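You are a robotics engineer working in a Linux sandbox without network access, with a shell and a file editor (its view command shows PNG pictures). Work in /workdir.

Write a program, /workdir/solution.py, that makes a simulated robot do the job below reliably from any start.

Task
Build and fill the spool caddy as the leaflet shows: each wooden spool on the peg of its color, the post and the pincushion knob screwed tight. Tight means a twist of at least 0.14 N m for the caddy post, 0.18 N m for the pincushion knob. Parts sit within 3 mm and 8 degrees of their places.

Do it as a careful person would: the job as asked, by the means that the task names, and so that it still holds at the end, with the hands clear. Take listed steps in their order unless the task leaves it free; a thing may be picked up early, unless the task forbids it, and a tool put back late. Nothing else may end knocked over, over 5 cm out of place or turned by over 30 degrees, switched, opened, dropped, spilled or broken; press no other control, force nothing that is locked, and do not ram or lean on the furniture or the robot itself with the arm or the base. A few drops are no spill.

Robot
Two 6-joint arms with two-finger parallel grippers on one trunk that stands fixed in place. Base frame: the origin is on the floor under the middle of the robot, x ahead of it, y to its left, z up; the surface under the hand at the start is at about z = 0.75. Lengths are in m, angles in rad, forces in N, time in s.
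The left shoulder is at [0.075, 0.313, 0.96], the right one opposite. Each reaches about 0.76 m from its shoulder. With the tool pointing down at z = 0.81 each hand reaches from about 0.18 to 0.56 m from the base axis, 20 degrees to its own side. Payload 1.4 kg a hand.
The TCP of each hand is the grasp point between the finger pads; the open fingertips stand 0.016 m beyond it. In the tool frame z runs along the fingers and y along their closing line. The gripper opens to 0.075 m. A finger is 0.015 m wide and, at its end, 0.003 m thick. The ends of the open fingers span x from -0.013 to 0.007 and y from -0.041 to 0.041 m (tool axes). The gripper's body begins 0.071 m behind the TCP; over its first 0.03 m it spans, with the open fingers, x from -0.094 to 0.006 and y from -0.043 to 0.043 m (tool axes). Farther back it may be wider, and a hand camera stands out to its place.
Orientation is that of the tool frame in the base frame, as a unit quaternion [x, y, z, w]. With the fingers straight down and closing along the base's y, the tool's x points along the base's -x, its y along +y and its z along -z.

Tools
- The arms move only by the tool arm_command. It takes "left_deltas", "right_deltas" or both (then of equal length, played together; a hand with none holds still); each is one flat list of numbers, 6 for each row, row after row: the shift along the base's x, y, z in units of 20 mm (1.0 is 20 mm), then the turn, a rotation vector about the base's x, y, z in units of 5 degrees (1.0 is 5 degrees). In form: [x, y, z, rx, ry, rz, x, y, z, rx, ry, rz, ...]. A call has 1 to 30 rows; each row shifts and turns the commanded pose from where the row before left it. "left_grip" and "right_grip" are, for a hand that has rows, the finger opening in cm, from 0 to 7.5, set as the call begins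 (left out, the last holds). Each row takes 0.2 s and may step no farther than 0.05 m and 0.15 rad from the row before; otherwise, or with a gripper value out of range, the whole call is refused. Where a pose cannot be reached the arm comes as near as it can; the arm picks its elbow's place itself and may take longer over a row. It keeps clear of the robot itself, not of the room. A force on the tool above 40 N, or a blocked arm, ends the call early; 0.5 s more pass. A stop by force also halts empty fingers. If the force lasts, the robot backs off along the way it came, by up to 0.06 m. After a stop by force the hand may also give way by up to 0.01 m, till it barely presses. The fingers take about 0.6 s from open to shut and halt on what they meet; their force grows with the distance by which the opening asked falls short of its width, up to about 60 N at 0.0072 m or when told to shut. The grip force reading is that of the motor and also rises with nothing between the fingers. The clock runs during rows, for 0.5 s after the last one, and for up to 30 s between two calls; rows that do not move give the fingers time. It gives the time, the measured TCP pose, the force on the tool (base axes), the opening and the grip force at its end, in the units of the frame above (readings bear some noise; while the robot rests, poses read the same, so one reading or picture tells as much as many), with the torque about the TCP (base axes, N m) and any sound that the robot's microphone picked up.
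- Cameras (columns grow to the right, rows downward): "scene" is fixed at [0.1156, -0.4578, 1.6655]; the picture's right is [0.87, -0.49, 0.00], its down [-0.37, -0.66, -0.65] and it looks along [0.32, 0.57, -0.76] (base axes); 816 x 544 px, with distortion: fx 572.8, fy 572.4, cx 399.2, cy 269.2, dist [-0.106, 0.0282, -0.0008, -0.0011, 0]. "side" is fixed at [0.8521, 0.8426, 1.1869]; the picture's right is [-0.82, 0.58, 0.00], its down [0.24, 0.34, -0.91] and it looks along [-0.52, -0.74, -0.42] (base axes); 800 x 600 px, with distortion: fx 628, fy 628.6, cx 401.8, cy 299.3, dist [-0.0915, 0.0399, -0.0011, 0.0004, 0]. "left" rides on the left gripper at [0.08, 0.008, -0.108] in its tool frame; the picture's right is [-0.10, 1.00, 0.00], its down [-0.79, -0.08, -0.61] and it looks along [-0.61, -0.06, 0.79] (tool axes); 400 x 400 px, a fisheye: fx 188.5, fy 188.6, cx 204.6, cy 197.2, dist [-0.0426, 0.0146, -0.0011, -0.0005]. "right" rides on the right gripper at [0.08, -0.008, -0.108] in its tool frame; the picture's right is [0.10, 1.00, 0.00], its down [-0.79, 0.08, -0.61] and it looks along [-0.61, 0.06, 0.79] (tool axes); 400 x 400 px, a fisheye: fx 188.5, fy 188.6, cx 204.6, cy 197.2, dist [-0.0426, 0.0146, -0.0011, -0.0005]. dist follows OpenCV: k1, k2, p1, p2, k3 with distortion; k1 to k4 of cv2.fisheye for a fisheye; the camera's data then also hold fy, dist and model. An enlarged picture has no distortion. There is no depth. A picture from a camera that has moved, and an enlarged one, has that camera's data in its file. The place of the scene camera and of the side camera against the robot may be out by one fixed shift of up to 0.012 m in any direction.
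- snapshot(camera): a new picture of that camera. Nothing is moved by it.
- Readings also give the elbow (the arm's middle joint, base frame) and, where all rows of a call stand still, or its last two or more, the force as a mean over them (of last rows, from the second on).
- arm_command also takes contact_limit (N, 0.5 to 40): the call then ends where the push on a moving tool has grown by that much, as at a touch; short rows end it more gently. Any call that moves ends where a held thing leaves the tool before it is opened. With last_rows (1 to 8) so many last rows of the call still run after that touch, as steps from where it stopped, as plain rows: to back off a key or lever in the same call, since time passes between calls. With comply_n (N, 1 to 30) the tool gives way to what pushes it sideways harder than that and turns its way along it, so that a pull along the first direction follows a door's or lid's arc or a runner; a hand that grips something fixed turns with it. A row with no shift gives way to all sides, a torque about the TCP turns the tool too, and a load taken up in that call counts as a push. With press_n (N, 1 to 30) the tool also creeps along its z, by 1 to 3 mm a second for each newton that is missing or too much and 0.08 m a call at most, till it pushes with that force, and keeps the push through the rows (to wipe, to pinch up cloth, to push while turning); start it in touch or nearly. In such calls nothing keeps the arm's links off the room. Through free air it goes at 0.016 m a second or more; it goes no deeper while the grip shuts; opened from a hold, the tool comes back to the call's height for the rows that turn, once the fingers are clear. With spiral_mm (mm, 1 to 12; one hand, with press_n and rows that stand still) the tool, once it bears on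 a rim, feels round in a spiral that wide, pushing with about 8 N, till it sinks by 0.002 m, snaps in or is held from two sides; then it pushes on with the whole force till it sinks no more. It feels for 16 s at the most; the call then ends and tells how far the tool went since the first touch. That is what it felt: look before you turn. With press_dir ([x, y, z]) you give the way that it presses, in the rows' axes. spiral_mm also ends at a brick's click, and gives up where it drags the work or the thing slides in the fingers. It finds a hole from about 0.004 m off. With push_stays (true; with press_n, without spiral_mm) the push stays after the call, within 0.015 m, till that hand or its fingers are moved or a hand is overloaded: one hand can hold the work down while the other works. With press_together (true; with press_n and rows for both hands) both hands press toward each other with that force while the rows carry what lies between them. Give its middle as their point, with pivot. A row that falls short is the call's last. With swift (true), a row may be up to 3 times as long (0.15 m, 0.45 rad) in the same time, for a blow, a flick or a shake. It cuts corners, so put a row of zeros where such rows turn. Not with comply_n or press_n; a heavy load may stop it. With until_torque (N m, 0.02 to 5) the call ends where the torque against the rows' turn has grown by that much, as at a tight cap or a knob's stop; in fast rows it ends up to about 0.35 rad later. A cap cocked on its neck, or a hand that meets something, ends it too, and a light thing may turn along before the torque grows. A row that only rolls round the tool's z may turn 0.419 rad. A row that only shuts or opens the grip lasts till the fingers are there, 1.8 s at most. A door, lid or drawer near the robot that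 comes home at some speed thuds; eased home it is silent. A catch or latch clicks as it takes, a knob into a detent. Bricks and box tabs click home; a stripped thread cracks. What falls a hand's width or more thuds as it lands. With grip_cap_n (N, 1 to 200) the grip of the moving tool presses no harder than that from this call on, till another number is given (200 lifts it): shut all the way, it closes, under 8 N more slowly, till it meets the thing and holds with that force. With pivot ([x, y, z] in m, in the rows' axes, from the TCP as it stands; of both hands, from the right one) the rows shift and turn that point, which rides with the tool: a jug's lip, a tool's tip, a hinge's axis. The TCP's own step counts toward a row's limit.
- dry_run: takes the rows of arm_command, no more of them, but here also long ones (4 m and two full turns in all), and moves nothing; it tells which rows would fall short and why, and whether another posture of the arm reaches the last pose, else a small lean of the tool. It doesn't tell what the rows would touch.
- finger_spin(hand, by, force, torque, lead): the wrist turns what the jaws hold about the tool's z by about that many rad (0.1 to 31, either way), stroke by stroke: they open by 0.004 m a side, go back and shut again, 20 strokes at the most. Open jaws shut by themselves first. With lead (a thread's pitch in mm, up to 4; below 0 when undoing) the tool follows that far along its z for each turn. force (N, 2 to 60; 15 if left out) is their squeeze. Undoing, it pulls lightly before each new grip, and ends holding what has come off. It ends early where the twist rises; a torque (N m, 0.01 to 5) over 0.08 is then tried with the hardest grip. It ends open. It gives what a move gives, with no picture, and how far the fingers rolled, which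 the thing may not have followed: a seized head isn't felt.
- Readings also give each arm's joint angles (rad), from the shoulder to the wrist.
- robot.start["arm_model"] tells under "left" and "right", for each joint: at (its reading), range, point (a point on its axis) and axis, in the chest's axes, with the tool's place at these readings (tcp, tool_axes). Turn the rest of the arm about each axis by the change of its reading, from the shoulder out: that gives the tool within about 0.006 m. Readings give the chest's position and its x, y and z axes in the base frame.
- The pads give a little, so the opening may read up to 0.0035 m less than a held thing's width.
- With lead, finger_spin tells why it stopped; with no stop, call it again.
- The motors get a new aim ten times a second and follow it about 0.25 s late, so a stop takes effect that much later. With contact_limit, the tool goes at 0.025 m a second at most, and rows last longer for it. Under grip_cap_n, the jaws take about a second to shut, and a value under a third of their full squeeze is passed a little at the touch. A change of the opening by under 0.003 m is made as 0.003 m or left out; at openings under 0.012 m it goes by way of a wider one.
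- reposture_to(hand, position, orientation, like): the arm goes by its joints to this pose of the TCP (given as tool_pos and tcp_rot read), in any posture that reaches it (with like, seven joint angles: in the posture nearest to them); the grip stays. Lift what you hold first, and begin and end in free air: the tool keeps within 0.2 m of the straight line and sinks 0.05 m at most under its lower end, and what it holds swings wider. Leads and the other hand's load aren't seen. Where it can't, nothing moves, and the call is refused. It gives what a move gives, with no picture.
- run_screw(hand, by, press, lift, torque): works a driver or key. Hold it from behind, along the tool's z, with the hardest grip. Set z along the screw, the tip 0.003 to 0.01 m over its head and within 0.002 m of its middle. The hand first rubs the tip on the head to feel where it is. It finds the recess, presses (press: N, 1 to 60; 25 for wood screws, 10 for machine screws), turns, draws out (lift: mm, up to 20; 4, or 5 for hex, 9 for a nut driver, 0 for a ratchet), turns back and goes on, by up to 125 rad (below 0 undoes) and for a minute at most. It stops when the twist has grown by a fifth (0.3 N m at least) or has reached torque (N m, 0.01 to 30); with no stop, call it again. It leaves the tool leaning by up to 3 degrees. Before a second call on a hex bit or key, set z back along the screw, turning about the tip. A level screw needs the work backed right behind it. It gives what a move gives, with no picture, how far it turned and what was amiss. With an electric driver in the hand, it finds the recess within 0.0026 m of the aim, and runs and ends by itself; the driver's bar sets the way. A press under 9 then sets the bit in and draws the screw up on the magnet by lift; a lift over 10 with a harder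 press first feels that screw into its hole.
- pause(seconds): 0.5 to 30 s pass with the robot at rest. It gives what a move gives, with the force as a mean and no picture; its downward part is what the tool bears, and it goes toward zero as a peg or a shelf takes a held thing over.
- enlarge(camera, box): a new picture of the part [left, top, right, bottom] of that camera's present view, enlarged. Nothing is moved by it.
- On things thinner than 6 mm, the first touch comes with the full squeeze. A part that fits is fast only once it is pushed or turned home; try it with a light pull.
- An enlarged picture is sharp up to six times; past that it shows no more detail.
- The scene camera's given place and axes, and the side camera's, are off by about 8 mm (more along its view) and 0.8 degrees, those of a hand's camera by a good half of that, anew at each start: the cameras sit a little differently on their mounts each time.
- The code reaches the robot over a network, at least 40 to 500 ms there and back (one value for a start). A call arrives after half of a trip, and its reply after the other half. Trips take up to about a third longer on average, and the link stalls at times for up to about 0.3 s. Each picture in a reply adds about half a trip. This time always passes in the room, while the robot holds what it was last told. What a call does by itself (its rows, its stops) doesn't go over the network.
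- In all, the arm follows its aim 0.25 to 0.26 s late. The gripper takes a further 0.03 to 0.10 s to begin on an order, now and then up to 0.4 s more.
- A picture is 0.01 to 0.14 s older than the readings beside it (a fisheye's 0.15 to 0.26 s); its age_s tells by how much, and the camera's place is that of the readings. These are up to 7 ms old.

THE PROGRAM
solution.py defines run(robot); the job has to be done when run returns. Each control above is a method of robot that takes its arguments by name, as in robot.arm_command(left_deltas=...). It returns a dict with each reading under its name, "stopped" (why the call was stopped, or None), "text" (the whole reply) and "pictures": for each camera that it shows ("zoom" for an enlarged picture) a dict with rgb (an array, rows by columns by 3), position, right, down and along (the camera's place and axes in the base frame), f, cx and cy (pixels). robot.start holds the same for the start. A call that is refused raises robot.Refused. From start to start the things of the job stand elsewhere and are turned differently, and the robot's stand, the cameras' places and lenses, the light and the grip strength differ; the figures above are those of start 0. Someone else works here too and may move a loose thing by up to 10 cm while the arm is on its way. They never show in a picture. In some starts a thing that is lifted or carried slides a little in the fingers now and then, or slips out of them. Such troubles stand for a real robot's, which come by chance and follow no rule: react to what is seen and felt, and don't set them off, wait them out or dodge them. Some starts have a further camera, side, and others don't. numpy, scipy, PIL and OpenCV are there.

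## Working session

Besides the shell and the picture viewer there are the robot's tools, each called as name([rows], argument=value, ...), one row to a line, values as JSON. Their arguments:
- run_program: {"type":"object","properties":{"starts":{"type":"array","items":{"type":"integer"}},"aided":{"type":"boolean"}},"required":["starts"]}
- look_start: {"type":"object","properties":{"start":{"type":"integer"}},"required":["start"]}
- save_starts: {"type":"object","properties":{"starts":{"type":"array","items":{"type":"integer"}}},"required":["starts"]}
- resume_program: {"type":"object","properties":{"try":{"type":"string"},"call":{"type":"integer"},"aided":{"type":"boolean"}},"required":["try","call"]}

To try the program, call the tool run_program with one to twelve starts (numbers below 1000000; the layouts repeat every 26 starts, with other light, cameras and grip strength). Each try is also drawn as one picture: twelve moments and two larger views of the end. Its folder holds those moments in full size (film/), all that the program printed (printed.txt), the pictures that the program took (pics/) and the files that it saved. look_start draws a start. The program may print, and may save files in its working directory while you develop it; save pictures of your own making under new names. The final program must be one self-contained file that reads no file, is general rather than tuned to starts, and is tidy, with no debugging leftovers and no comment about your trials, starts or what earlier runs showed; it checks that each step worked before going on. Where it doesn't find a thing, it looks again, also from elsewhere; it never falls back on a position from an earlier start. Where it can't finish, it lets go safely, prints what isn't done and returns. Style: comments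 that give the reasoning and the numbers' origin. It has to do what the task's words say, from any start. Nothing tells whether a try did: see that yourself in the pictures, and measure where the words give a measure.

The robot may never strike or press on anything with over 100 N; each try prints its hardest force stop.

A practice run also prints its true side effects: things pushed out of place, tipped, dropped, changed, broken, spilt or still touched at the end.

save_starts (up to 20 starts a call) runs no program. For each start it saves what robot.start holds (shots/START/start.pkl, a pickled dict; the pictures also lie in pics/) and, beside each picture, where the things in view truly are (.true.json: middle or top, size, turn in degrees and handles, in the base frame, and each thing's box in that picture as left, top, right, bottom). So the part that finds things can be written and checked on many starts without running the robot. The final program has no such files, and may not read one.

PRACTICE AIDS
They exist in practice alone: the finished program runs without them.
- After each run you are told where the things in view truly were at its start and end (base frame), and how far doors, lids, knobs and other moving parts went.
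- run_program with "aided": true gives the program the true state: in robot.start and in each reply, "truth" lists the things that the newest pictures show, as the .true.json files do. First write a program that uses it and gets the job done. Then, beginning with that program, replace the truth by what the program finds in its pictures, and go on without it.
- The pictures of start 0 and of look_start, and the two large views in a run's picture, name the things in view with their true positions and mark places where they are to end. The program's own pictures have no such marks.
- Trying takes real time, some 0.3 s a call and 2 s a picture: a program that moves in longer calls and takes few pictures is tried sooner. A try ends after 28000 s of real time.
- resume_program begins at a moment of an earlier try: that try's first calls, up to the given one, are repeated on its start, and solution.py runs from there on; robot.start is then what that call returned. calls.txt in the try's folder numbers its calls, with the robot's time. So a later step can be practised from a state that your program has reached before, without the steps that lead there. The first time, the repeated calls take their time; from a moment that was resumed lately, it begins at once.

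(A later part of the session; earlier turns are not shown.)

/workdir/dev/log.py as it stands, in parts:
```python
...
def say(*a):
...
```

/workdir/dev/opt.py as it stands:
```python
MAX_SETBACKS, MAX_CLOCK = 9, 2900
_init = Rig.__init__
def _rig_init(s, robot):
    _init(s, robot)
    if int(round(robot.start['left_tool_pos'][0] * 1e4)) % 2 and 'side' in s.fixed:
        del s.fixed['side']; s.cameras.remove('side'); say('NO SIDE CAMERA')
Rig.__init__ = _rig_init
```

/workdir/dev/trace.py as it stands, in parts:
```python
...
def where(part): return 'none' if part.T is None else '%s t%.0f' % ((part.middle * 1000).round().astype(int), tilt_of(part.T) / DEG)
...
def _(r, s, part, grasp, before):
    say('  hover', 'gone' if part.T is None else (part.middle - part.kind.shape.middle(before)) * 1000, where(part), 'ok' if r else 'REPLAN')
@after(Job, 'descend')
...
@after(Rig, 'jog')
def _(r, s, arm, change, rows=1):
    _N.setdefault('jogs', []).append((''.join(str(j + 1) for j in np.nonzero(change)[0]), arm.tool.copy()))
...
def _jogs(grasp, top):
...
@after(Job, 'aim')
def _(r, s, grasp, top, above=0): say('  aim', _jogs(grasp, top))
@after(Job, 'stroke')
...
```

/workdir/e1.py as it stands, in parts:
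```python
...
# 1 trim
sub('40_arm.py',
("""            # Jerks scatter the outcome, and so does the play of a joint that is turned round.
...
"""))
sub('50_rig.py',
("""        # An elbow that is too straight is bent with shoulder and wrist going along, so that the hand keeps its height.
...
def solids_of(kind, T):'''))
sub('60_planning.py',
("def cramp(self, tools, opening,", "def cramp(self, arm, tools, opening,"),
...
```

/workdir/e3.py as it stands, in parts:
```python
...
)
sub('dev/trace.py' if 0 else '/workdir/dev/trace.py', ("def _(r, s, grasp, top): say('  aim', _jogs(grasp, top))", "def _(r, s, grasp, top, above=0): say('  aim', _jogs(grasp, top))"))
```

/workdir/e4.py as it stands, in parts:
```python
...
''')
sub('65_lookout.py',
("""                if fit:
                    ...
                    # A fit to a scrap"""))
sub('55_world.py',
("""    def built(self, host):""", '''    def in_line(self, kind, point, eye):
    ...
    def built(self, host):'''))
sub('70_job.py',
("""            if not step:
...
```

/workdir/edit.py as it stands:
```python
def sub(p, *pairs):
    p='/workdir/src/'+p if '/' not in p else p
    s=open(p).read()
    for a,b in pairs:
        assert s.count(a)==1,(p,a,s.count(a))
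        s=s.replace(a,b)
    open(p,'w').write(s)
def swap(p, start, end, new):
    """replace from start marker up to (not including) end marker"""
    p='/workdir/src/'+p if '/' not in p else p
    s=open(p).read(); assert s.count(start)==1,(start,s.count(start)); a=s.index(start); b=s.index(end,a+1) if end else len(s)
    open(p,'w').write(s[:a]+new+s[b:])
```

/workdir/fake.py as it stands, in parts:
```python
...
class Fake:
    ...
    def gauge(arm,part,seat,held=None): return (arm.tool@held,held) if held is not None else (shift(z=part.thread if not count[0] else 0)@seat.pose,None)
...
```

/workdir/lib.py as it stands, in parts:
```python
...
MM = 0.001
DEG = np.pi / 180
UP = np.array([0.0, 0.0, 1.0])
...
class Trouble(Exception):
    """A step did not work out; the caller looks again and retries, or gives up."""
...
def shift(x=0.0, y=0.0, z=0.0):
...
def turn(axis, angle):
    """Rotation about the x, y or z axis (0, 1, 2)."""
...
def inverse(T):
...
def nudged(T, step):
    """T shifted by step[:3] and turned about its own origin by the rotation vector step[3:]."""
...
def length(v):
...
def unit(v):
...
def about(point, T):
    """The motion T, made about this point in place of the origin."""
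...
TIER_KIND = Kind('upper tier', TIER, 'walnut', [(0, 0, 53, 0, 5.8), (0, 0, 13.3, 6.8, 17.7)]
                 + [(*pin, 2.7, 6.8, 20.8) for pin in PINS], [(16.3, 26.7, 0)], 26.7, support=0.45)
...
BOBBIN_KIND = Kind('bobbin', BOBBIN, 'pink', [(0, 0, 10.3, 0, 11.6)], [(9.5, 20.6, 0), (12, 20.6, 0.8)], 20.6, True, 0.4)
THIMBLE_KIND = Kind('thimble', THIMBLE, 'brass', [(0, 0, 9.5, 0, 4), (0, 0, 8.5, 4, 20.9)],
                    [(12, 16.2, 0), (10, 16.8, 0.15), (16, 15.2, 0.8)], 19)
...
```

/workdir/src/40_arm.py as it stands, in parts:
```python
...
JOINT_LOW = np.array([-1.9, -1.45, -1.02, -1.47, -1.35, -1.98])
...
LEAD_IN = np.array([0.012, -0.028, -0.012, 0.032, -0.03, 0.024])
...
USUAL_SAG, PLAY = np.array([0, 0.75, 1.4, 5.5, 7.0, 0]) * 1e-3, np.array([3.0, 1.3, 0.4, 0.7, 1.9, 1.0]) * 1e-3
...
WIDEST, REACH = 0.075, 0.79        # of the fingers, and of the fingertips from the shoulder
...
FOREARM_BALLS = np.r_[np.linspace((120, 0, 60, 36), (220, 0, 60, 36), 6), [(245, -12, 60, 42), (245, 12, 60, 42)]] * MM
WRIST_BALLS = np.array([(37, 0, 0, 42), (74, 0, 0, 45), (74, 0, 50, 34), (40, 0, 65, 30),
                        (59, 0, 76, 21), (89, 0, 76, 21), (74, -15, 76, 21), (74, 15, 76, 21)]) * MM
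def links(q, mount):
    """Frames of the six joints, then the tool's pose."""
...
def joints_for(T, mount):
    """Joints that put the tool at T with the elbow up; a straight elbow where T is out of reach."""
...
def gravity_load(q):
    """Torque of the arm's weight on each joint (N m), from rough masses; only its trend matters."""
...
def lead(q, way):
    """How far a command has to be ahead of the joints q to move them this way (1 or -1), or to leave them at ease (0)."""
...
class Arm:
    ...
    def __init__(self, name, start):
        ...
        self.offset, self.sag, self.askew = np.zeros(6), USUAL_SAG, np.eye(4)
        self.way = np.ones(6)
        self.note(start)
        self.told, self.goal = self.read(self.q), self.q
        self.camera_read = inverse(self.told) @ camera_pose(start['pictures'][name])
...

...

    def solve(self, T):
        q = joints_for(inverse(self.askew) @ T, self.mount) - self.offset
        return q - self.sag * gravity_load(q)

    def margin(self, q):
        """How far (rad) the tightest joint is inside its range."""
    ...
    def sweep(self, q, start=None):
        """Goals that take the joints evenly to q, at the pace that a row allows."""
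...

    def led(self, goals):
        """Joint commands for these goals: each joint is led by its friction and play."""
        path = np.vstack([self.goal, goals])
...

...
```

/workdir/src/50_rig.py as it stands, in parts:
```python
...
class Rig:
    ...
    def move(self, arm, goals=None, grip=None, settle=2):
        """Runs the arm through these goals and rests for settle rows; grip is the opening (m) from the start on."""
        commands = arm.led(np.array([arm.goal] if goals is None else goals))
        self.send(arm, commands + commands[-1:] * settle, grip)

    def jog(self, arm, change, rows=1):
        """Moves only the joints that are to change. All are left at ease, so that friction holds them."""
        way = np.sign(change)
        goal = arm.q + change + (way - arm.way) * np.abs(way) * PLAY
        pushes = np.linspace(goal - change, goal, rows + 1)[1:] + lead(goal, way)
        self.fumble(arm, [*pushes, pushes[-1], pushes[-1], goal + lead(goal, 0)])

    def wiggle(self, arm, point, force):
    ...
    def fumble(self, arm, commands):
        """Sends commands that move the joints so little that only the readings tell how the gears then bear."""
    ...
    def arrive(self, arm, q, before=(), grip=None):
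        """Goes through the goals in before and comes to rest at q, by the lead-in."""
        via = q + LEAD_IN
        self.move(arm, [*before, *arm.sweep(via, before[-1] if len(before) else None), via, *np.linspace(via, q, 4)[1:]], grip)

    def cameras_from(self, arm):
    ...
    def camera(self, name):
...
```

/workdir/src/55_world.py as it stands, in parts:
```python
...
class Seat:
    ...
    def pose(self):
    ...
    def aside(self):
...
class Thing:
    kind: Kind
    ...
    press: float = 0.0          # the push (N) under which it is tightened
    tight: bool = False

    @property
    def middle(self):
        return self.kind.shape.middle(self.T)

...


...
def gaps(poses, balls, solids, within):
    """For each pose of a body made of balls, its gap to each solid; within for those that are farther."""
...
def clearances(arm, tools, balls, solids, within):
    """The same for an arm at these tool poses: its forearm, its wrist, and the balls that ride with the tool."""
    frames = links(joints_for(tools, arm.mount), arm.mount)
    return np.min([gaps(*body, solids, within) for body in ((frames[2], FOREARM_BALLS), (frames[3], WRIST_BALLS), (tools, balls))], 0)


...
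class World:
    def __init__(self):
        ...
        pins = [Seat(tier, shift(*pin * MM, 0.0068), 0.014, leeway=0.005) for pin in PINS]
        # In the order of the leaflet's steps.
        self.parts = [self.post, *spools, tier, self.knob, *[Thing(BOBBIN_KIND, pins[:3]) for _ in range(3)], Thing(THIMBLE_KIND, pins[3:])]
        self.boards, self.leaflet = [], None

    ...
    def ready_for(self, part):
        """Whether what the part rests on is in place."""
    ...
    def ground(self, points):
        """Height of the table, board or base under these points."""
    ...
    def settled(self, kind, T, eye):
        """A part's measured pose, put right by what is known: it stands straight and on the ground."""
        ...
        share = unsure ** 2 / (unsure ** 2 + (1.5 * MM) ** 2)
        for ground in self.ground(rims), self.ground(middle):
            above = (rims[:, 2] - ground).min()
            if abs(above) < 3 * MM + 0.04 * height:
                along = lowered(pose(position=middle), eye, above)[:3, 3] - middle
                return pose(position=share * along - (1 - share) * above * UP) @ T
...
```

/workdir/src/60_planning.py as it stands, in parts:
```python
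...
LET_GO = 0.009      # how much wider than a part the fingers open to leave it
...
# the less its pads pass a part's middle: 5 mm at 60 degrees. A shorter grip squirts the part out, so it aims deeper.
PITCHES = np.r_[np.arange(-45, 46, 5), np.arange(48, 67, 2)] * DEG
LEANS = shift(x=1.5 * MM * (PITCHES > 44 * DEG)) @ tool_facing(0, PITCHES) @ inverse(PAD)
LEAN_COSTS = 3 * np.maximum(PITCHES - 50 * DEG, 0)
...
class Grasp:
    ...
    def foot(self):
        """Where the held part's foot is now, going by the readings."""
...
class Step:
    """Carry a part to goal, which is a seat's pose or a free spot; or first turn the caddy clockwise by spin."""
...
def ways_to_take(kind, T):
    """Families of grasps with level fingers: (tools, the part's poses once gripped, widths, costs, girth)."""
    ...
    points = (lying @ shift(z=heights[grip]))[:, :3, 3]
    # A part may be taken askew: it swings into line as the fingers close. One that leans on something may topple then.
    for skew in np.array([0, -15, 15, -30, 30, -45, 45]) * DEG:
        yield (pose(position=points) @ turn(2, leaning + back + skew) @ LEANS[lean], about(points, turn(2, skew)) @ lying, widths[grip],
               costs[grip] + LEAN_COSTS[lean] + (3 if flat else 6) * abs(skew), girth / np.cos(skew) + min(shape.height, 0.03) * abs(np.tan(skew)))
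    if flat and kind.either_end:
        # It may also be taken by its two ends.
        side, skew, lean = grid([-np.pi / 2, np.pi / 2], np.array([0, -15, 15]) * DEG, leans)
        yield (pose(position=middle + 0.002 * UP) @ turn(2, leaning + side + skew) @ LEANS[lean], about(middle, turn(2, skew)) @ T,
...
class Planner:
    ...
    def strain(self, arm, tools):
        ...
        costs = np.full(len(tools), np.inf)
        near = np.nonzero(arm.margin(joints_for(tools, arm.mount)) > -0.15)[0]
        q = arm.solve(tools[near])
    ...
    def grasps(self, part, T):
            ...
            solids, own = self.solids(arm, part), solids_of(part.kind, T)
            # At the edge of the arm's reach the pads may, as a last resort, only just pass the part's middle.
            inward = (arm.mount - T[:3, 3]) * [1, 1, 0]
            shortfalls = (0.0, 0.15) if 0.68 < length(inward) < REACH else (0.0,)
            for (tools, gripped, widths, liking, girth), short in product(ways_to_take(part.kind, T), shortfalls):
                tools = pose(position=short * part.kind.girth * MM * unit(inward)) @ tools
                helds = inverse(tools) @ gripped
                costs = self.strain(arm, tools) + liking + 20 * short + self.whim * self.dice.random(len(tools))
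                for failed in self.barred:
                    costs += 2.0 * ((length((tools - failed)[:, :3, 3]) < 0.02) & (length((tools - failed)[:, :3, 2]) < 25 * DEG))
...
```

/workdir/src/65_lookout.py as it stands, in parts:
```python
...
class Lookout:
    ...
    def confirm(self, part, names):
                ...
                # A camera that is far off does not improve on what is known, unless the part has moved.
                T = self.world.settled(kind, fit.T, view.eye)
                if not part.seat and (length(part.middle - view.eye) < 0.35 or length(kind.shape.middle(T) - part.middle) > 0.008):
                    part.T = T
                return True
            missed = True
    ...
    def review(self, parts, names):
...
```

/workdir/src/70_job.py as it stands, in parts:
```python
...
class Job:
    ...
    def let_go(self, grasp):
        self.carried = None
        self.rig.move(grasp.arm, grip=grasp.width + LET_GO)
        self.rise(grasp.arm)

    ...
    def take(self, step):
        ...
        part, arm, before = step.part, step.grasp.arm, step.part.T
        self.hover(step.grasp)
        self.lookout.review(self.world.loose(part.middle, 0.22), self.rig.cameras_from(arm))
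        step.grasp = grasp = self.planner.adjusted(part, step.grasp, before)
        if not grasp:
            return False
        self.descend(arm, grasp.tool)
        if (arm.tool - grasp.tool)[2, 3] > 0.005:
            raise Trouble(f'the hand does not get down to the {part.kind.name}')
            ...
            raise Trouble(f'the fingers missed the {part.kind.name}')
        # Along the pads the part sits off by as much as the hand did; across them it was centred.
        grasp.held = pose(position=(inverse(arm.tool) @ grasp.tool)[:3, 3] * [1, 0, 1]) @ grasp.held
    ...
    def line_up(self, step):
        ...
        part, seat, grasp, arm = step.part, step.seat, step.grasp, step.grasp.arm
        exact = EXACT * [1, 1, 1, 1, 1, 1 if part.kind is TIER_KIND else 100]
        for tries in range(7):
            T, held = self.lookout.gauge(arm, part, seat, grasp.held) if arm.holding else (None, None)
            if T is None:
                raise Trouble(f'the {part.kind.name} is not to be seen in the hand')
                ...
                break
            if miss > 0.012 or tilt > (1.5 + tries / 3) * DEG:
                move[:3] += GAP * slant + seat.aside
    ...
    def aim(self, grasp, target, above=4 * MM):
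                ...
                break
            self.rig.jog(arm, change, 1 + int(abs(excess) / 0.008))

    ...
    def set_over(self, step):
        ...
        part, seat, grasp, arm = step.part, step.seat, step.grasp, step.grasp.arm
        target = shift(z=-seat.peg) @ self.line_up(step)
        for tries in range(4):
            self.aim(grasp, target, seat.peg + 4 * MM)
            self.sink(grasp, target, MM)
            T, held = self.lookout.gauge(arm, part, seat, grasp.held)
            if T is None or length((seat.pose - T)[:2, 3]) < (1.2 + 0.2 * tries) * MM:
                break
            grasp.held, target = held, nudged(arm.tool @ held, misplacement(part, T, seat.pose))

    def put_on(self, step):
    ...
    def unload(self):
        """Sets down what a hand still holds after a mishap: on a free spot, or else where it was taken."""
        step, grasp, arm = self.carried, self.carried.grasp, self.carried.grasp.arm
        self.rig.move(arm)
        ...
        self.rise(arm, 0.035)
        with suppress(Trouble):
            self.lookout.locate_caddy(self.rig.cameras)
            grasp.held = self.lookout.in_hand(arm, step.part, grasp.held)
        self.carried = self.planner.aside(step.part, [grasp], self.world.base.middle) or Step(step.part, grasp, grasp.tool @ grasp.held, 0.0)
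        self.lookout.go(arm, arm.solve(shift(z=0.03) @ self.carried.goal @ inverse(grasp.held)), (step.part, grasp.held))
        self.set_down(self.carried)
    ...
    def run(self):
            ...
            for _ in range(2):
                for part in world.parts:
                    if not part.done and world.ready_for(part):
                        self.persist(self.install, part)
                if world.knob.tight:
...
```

```bash
cd /workdir; cp -r src bak/src_c15a; cat > e5.py <<'E'
from edit import *
# --- arm
sub('40_arm.py',
("""        self.way = np.ones(6)
""","""        self.way = np.ones(6)
        self.bias, self.stiction = np.zeros(6), np.zeros(6)     # what jogs have shown the lead to lack, both ways alike and opposed
"""),
("""    def solve(self, T):
        q = joints_for(inverse(self.askew) @ T, self.mount) - self.offset
        return q - self.sag * gravity_load(q)
""","""    def posture(self, T):
        \"\"\"How the joints truly stand with the tool at T.\"\"\"
        return joints_for(inverse(self.askew) @ T, self.mount)

    def solve(self, T):
        q = self.posture(T) - self.offset
        return q - self.sag * gravity_load(q)
"""),
("""    def led(self, goals):
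""","""    def paced(self, goals):
        \"\"\"These goals, with more in between where the elbow would swing fast near its stretch: that sets the arm rocking.\"\"\"
        path = np.vstack([self.goal, goals])
        pace = 0.03 + 0.25 * np.maximum(np.minimum(path[:-1, 2], path[1:, 2]) - JOINT_LOW[2], 0)
        counts = (np.abs(np.diff(path[:, 2])) / pace).astype(int) + 1
        return np.vstack([np.linspace(a, b, count + 1)[1:] for a, b, count in zip(path, path[1:], counts)])

    def led(self, goals):
"""))
sub('50_rig.py',
("""        commands = arm.led(np.array([arm.goal] if goals is None else goals))
""","""        commands = arm.led(arm.paced([arm.goal] if goals is None else goals))
"""),
("""    def jog(self, arm, change, rows=1):
        \"\"\"Moves only the joints that are to change. All are left at ease, so that friction holds them.\"\"\"
        way = np.sign(change)
        goal = arm.q + change + (way - arm.way) * np.abs(way) * PLAY
        pushes = np.linspace(goal - change, goal, rows + 1)[1:] + lead(goal, way)
        self.fumble(arm, [*pushes, pushes[-1], pushes[-1], goal + lead(goal, 0)])
""","""    def jog(self, arm, change, rows=1, free=False):
        \"\"\"Moves only the joints that are to change. All are left at ease, so that friction holds them.

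        Friction and load differ with arm and posture, so a jog through free air corrects the lead for the next.
        \"\"\"
        way = np.sign(change)
        goal = arm.q + change + (way - arm.way) * np.abs(way) * PLAY
        pushes = np.linspace(goal - change, goal, rows + 1)[1:] + lead(goal, way) + arm.bias + way * arm.stiction
        self.fumble(arm, [*pushes, pushes[-1], pushes[-1], goal + lead(goal, 0) + arm.bias])
        if free:
            short = np.clip(goal - arm.q, -0.012, 0.012) * np.abs(way)
            arm.bias = np.clip(arm.bias + 0.22 * short, -0.012, 0.012)
            arm.stiction = np.clip(arm.stiction + 0.13 * short * way, -0.004, 0.006)
"""),
("""        \"\"\"Goes through the goals in before and comes to rest at q, by the lead-in.\"\"\"
        via = q + LEAD_IN
        self.move(arm, [*before, *arm.sweep(via, before[-1] if len(before) else None), via, *np.linspace(via, q, 4)[1:]], grip)
""","""        \"\"\"Goes through the goals in before and comes to rest at q, by the lead-in. A stretched arm takes 2 s to calm down.\"\"\"
        via = q + LEAD_IN
        goals = [*before, *arm.sweep(via, before[-1] if len(before) else None), via, *np.linspace(via, q, 4)[1:]]
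        self.move(arm, goals, grip, settle=10 if q[2] < JOINT_LOW[2] + 0.15 else 2)
"""))
# --- world
sub('55_world.py',
("""    tight: bool = False

    @property
    def middle""","""    tight: bool = False
    sunk: float = 0.0           # how much lower than at T it showed to a hand close by

    @property
    def middle"""),
("""    frames = links(joints_for(tools, arm.mount), arm.mount)
    return np.min([gaps(*body, solids, within) for body in ((frames[2], FOREARM_BALLS), (frames[3], WRIST_BALLS), (tools, balls))], 0)
""","""    forearm, wrist = arm.askew @ np.array(links(arm.posture(tools), arm.mount)[2:4])
    return np.min([gaps(*body, solids, within) for body in ((forearm, FOREARM_BALLS), (wrist, WRIST_BALLS), (tools, balls))], 0)
"""),
("""        for ground in self.ground(rims), self.ground(middle):
            above = (rims[:, 2] - ground).min()
            if abs(above) < 3 * MM + 0.04 * height:
""","""        for ground, deeper in (self.ground(rims), 0.0), (self.ground(middle), 0.015):
            above = (rims[:, 2] - ground).min()
            if max(above, -above - deeper) < 3 * MM + 0.04 * height:
"""),
("""        # In the order of the leaflet's steps.
        self.parts = [self.post, *spools, tier, self.knob, *[Thing(BOBBIN_KIND, pins[:3]) for _ in range(3)], Thing(THIMBLE_KIND, pins[3:])]
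""","""        # What each of the leaflet's steps adds to the base.
        self.stages = [[self.post], spools[:4], spools[4:], [tier], [self.knob],
                       [Thing(BOBBIN_KIND, pins[:3]) for _ in range(3)], [Thing(THIMBLE_KIND, pins[3:])]]
        self.parts = sum(self.stages, [])
"""))
# --- planning
sub('60_planning.py',
("np.arange(48, 67, 2)]","np.arange(48, 71, 2)]"),
("""    # A part may be taken askew: it swings into line as the fingers close. One that leans on something may topple then.
    for skew in np.array([0, -15, 15, -30, 30, -45, 45]) * DEG:
        yield (pose(position=points) @ turn(2, leaning + back + skew) @ LEANS[lean], about(points, turn(2, skew)) @ lying, widths[grip],
               costs[grip] + LEAN_COSTS[lean] + (3 if flat else 6) * abs(skew), girth / np.cos(skew) + min(shape.height, 0.03) * abs(np.tan(skew)))
""","""    # A part may be taken askew: it swings into line as the fingers close. One that leans on something may topple
    # then, and from 30 degrees on it may jam corner to corner.
    for skew in np.array([0, -15, 15, -30, 30, -45, 45]) * DEG:
        risk = (3 if flat else 6) * abs(skew) + 6 * max(abs(skew) - 15 * DEG, 0)
        yield (pose(position=points) @ turn(2, leaning + back + skew) @ LEANS[lean], about(points, turn(2, skew)) @ lying, widths[grip],
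               costs[grip] + LEAN_COSTS[lean] + risk, girth / np.cos(skew) + min(shape.height, 0.03) * abs(np.tan(skew)))
"""),
("arm.margin(joints_for(tools, arm.mount)) > -0.15","arm.margin(arm.posture(tools)) > -0.15"),
("""            # At the edge of the arm's reach the pads may, as a last resort, only just pass the part's middle.
            inward = (arm.mount - T[:3, 3]) * [1, 1, 0]
            shortfalls = (0.0, 0.15) if 0.68 < length(inward) < REACH else (0.0,)
            for (tools, gripped, widths, liking, girth), short in product(ways_to_take(part.kind, T), shortfalls):
                tools = pose(position=short * part.kind.girth * MM * unit(inward)) @ tools
                helds = inverse(tools) @ gripped
                costs = self.strain(arm, tools) + liking + 20 * short + self.whim * self.dice.random(len(tools))
""","""            # At the edge of its reach the hand may grip higher, which lets it lie flatter, and as a last resort
            # so short that the pads only just pass the part's middle. Both are shares of the part's girth.
            inward = (arm.mount - T[:3, 3]) * [1, 1, 0]
            makeshifts = list(product([0, 0.18], [0, 0.15]))[:4 if 0.67 < length(inward) < REACH else 1]
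            for (tools, gripped, widths, liking, girth), (high, short) in product(ways_to_take(part.kind, T), makeshifts):
                tools = pose(position=part.kind.girth * MM * (high * UP + short * unit(inward))) @ tools
                helds = inverse(tools) @ gripped
                costs = self.strain(arm, tools) + liking + 8 * high + 20 * short + self.whim * self.dice.random(len(tools))
"""))
# --- lookout
sub('65_lookout.py',
("""                T = self.world.settled(kind, fit.T, view.eye)
                if not part.seat and (length(part.middle - view.eye) < 0.35 or length(kind.shape.middle(T) - part.middle) > 0.008):
                    part.T = T
""","""                T, close = self.world.settled(kind, fit.T, view.eye), length(part.middle - view.eye) < 0.35
                if not part.seat and (close or length(kind.shape.middle(T) - part.middle) > 0.008):
                    part.T, part.sunk = T, close * (kind.shape.middle(T) - kind.shape.middle(fit.T))[2]
"""))
# --- job
sub('70_job.py',
("""        self.rig.move(grasp.arm, grip=grasp.width + LET_GO)
""","""        self.rig.move(grasp.arm, grip=max(grasp.width, grasp.arm.opening) + LET_GO)
"""),
("""        self.hover(step.grasp)
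        self.lookout.review(""","""        self.hover(step.grasp)
        part.sunk = 0.0
        self.lookout.review("""),
("""        self.descend(arm, grasp.tool)
        if (arm.tool""","""        # Far out an arm may stand some millimetres higher or lower than it reckons; its camera shows that to 2 mm.
        grasp.tool = shift(z=-np.clip(part.sunk - np.clip(part.sunk, -2 * MM, 2 * MM), -6 * MM, 6 * MM)) @ grasp.tool
        self.descend(arm, grasp.tool)
        if (arm.tool"""),
("""        # Along the pads the part""","""        if arm.opening > grasp.width + 0.008:
            raise Trouble(f'the {part.kind.name} has jammed askew between the fingers')
        # Along the pads the part"""),
("""        exact = EXACT * [1, 1, 1, 1, 1, 1 if part.kind is TIER_KIND else 100]
""","""        exact = EXACT * [1, 1, 1, 1, 1, 1 if part.kind is TIER_KIND else 100]
        # The bores' play allows 2 degrees of tilt, and twice that on the tier's short pins.
        upright = (3.0 if seat.leeway else 1.5) * DEG
"""),
("tilt > (1.5 + tries / 3) * DEG:","tilt > upright + tries / 3 * DEG:"),
("""1 + int(abs(excess) / 0.008))""","""1 + int(abs(excess) / 0.008), free=off[2] > MM)"""),
("""        target = shift(z=-seat.peg) @ self.line_up(step)
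        for tries in range(4):
            self.aim(grasp, target, seat.peg + 4 * MM)
            self.sink(grasp, target, MM)
            T, held = self.lookout.gauge(arm, part, seat, grasp.held)
            if T is None or length((seat.pose - T)[:2, 3]) < (1.2 + 0.2 * tries) * MM:
                break
            grasp.held, target = held, nudged(arm.tool @ held, misplacement(part, T, seat.pose))
""","""        # The outline of the shiny brass makes it seem half a millimetre nearer than it is.
        nearer = pose(position=0.5 * MM * unit((self.rig.camera(arm.name) - seat.pose)[:3, 3] * [1, 1, 0]))
        target = nearer @ shift(z=-seat.peg) @ self.line_up(step)
        for tries in range(4):
            self.aim(grasp, target, seat.peg + 4 * MM)
            for _ in range(2):
                if grasp.foot[2] > target[2, 3] + MM:
                    self.sink(grasp, target, MM)
            T, held = self.lookout.gauge(arm, part, seat, grasp.held)
            if T is None or length((nearer @ seat.pose - T)[:2, 3]) < (1.2 + 0.2 * tries) * MM:
                break
            grasp.held, target = held, nudged(arm.tool @ held, misplacement(part, T, nearer @ seat.pose))
"""),
("""        \"\"\"Sets down what a hand still holds after a mishap: on a free spot, or else where it was taken.\"\"\"
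""","""        \"\"\"Sets down what a hand still holds after a mishap: on a free spot if it is known how it is held, or else where it was taken.\"\"\"
"""),
("""        with suppress(Trouble):
            self.lookout.locate_caddy(self.rig.cameras)
            grasp.held = self.lookout.in_hand(arm, step.part, grasp.held)
        self.carried = self.planner.aside(step.part, [grasp], self.world.base.middle) or Step(step.part, grasp, grasp.tool @ grasp.held, 0.0)
""","""        self.carried = Step(step.part, grasp, grasp.tool @ grasp.held, 0.0)
        with suppress(Trouble):
            self.lookout.locate_caddy(self.rig.cameras)
        with suppress(Trouble):
            grasp.held = self.lookout.in_hand(arm, step.part, grasp.held)
            self.carried = self.planner.aside(step.part, [grasp], self.world.base.middle) or self.carried
"""),
("""                for part in world.parts:
                    if not part.done and world.ready_for(part):
""","""                # What fails is tried once more before the leaflet's next step is begun.
                for part in (part for stage in world.stages for part in 2 * stage):
                    if not part.done and world.ready_for(part):
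"""))
sub('/workdir/dev/trace.py',("def _(r, s, arm, change, rows=1):","def _(r, s, arm, change, rows=1, free=False):"),
("""def _(r, s, grasp, top, above=0): say('  aim', _jogs(grasp, top))""","""def _(r, s, grasp, top, above=0): say('  aim', _jogs(grasp, top), 'b', grasp.arm.bias[1:3] * 1000, 's', grasp.arm.stiction[1:3] * 1000)"""),
("""where(part), 'ok' if r else 'REPLAN')""","""where(part), 'ok' if r else 'REPLAN', 'sunk %.1f' % (part.sunk * 1000))"""))
E
PYTHONPATH=. python3 e5.py && python3 build.py dev/log.py dev/trace.py dev/opt.py; cat fake.py | head -60; cat t13.py
```

```text
2425 lines
# runs the Job logic against a kinematic stand-in (no pictures), to catch coding errors and planning dead ends
import sys,time,pickle,numpy as np
import lib
from lib import *
import t13
class Fake:
    class Refused(Exception): pass
    def __init__(s,n):
        s.start=pickle.load(open(f'shots/{n}/start.pkl','rb')); s.A={a:Arm(a,s.start) for a in ('left','right')}; s.clock=0; s.calls=0
        s.cmd={a:A.read(A.q) for a,A in s.A.items()}; s.q={a:A.q for a,A in s.A.items()}; s.open={a:0.075 for a in s.A}; s.rng=np.random.default_rng(n)
    def reply(s):
        r={'stopped':None,'text':''}; s.calls+=1; s.clock+=0.8
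        for a,A in s.A.items():
            T=A.read(s.q[a]); r.update({a+'_tool_pos':T[:3,3],a+'_tcp_rot':Rotation.from_matrix(T[:3,:3]).as_quat(),a+'_opening':s.open[a],a+'_force':np.zeros(3),a+'_moment':np.zeros(3)})
        return r
    def follow(s,a):
        c=joints_for(s.cmd[a],s.A[a].mount); c=c-lead(c,0); lag=lead(c,1)-lead(c,0)+s.rng.normal(0,0.001,6); s.q[a]=np.clip(s.q[a],c-lag,c+lag)
    def reposture_to(s,hand,position,orientation,like=None):
        s.cmd[hand]=pose(Rotation.from_quat(orientation).as_matrix(),position); s.follow(hand); return s.reply()
    def arm_command(s,**k):
        for a in s.A:
            if a+'_deltas' in k:
                rows=np.reshape(k[a+'_deltas'],(-1,6))*np.repeat([0.02,5*DEG],3); assert 1<=len(rows)<=30 and length(rows[:,:3]).max()<=0.05 and length(rows[:,3:]).max()<=0.15
                if a+'_grip' in k:
                    g=k[a+'_grip']/100; p=s.job.rig.arms[a=='right'].tool[:3,3]
                    near=any(length(t.middle-p)<0.04 for t in s.job.world.things())
                    s.open[a]=g+0.009 if near and g<s.open[a]-0.01 and len(rows)<4 else g
                for r in rows: s.cmd[a]=nudged(s.cmd[a],r); s.follow(a); s.clock+=0.2
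        return s.reply()
def play(n):
    R=Fake(n); job=R.job=Job(R); w,_=t13.make(n); W=job.world; W.boards,W.leaflet,W.base.T=w.boards,w.leaflet,w.base.T
    for p,o in zip(W.parts,w.parts): p.T=o.T
    L=job.lookout; count=[0]
    def survey():
        for arm in job.rig.arms: job.rig.regain(arm)
        L.park(*job.rig.arms)
    L.survey=survey; L.locate_tier=lambda:None; L.still_seated=lambda p:True; L.review=lambda *a:None; L.confirm=lambda *a:True; L.in_hand=lambda arm,part,held:held
    def hunt(p): raise Trouble('unknown')
    L.hunt=hunt
    def gauge(arm,part,seat,held=None): return (arm.tool@held,held) if held is not None else (shift(z=part.thread if not count[0] else 0)@seat.pose,None)
    L.gauge=gauge
    def locate(names,turned=0.0):
        if turned and turned!=np.pi/2:
            count[0]+=1
            if count[0]>3: W.follow(W.base,W.base.T@turn(2,-turned+3*DEG))
    L.locate_caddy=locate
    old=job.put_on
    def put_on(step):
        if step.part.press: count[0]=0
        old(step); count[0]+=not step.part.press
    job.put_on=put_on; t=time.time(); job.run(); print(n,'clock %.0f calls %d cpu %.0f'%(R.clock,R.calls,time.time()-t),flush=True)
for n in map(int,sys.argv[1:]): play(n)
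# planner on the true layouts
from lab2 import *
from lay import things
import pickle,sys
def make(n,rng=None):
    start=pickle.load(open(f'shots/{n}/start.pkl','rb')); arms=[Arm(a,start) for a in ('left','right')]
    for a in arms: a.goal=a.home
    w=World(); rng=rng or np.random.default_rng(n)
    for t in things(n):
        c=np.array(t['centre']); k=kind_of(t['name'])
        if t['name']=='caddy base': w.base.T=shift(c[0],c[1],TABLE)@turn(2,np.radians(t['yaw']))
        elif 'board' in t['name']: w.boards.append((shift(c[0],c[1],TABLE)@turn(2,np.radians(t['yaw'])),t['size'][0]/2))
        elif k:
            p=[p for p in w.parts if p.kind is k and p.T is None]
            if p: p[0].T=k.shape.placed(c,rng.uniform(0,6.28) if t['tilt']>5 else np.radians(t['yaw']),np.radians(t['tilt']))
    for p in w.parts:
        if p.T is not None: p.T=w.settled(p.kind,p.T,p.T[:3,3]+UP)
    a=45*DEG if n==12 else 0
    w.leaflet=shift(*w.base.T[:3,3])@turn(2,a)@shift(0.13)
    return w,arms
if __name__=='__main__':
  for n in map(int,sys.argv[1:]):
    w,arms=make(n); P=Planner(w,arms); out=[]; t0=time.time(); worst=0
    for p in w.parts:
        if p.T is None: out.append('?'); p.seat=w.free_seats(p)[0]; p.T=p.seat.pose; continue
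        txt=p.kind.name.split()[-1 if p.kind.colour=='walnut' else 0][:3]+(str(round(tilt_of(p.T)/DEG)) if tilt_of(p.T)>0.2 else '')+':'
        for k in range(6):
            t1=time.time(); s=P.next_step(p,4+k); worst=max(worst,time.time()-t1)
            if not s: txt+='FAIL(%d)'%len(P.grasps(p,p.T)); break
            if s.spin: w.follow(w.base,w.base.T@turn(2,-s.spin)); txt+='T%d '%round(s.spin/DEG); continue
            arm=s.grasp.arm
            try:
                arm.goal=P.route(arm,shift(z=HOVER)@s.grasp.tool)[-1]
                arm.goal=P.route(arm,shift(z=(s.seat.peg if s.seat else 0)+0.012)@s.goal@inverse(s.grasp.held),(p,s.grasp.held))[-1]
            except Trouble: txt+='NOWAY'
            p.T=s.goal; arm.goal=arm.solve(shift(z=HOVER)@s.goal@inverse(s.grasp.held))
            txt+=arm.name[0].upper()+('%.0f'%s.cost if s.seat else 'u' if tilt_of(p.T)<0.2 else 'f')
            if s.seat: break
        p.seat=s.seat if s and s.seat else w.free_seats(p)[0]; p.T=p.seat.pose
        if p.press: g,stroke=P.turning(p); p.tight=True; txt+='/%s%d,%d'%(g.arm.name[0],round(stroke/DEG),g.width*1000)
        out.append(txt)
    print(n,' '.join(out),'| %.0fs %.0fs'%(time.time()-t0,worst),flush=True)
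```

```bash
cd /workdir; PYTHONPATH=. python3 - <<'E'
from edit import *
sub('70_job.py',("(3.0 if seat.leeway else 1.5) * DEG","(3.0 if part.kind in (BOBBIN_KIND, THIMBLE_KIND) else 1.5) * DEG"))
E
python3 build.py dev/log.py dev/trace.py dev/opt.py; export OMP_NUM_THREADS=1; (timeout 550 python3 fake.py 10 12 14 0 2 4 6 8 > f1.txt 2>&1 &) ; timeout 550 python3 fake.py 13 1 3 5 7 9 11 15 > f2.txt 2>&1; sleep 5; cat f1.txt f2.txt
```

```text
2425 lines
The caddy is built and filled.
10 clock 589 calls 214 cpu 35
The caddy is built and filled.
12 clock 660 calls 246 cpu 85
The caddy is built and filled.
14 clock 754 calls 269 cpu 95
The caddy is built and filled.
0 clock 660 calls 239 cpu 35
The caddy is built and filled.
2 clock 690 calls 253 cpu 63
The caddy is built and filled.
4 clock 607 calls 224 cpu 44
The caddy is built and filled.
6 clock 658 calls 239 cpu 35
The caddy is built and filled.
8 clock 596 calls 219 cpu 33
The caddy is built and filled.
13 clock 686 calls 251 cpu 61
The caddy is built and filled.
1 clock 594 calls 220 cpu 34
The caddy is built and filled.
3 clock 678 calls 243 cpu 87
The caddy is built and filled.
5 clock 681 calls 238 cpu 51
The caddy is built and filled.
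7 clock 699 calls 254 cpu 77
The caddy is built and filled.
9 clock 625 calls 224 cpu 45
The caddy is built and filled.
11 clock 658 calls 234 cpu 37
The caddy is built and filled.
15 clock 688 calls 244 cpu 74
```

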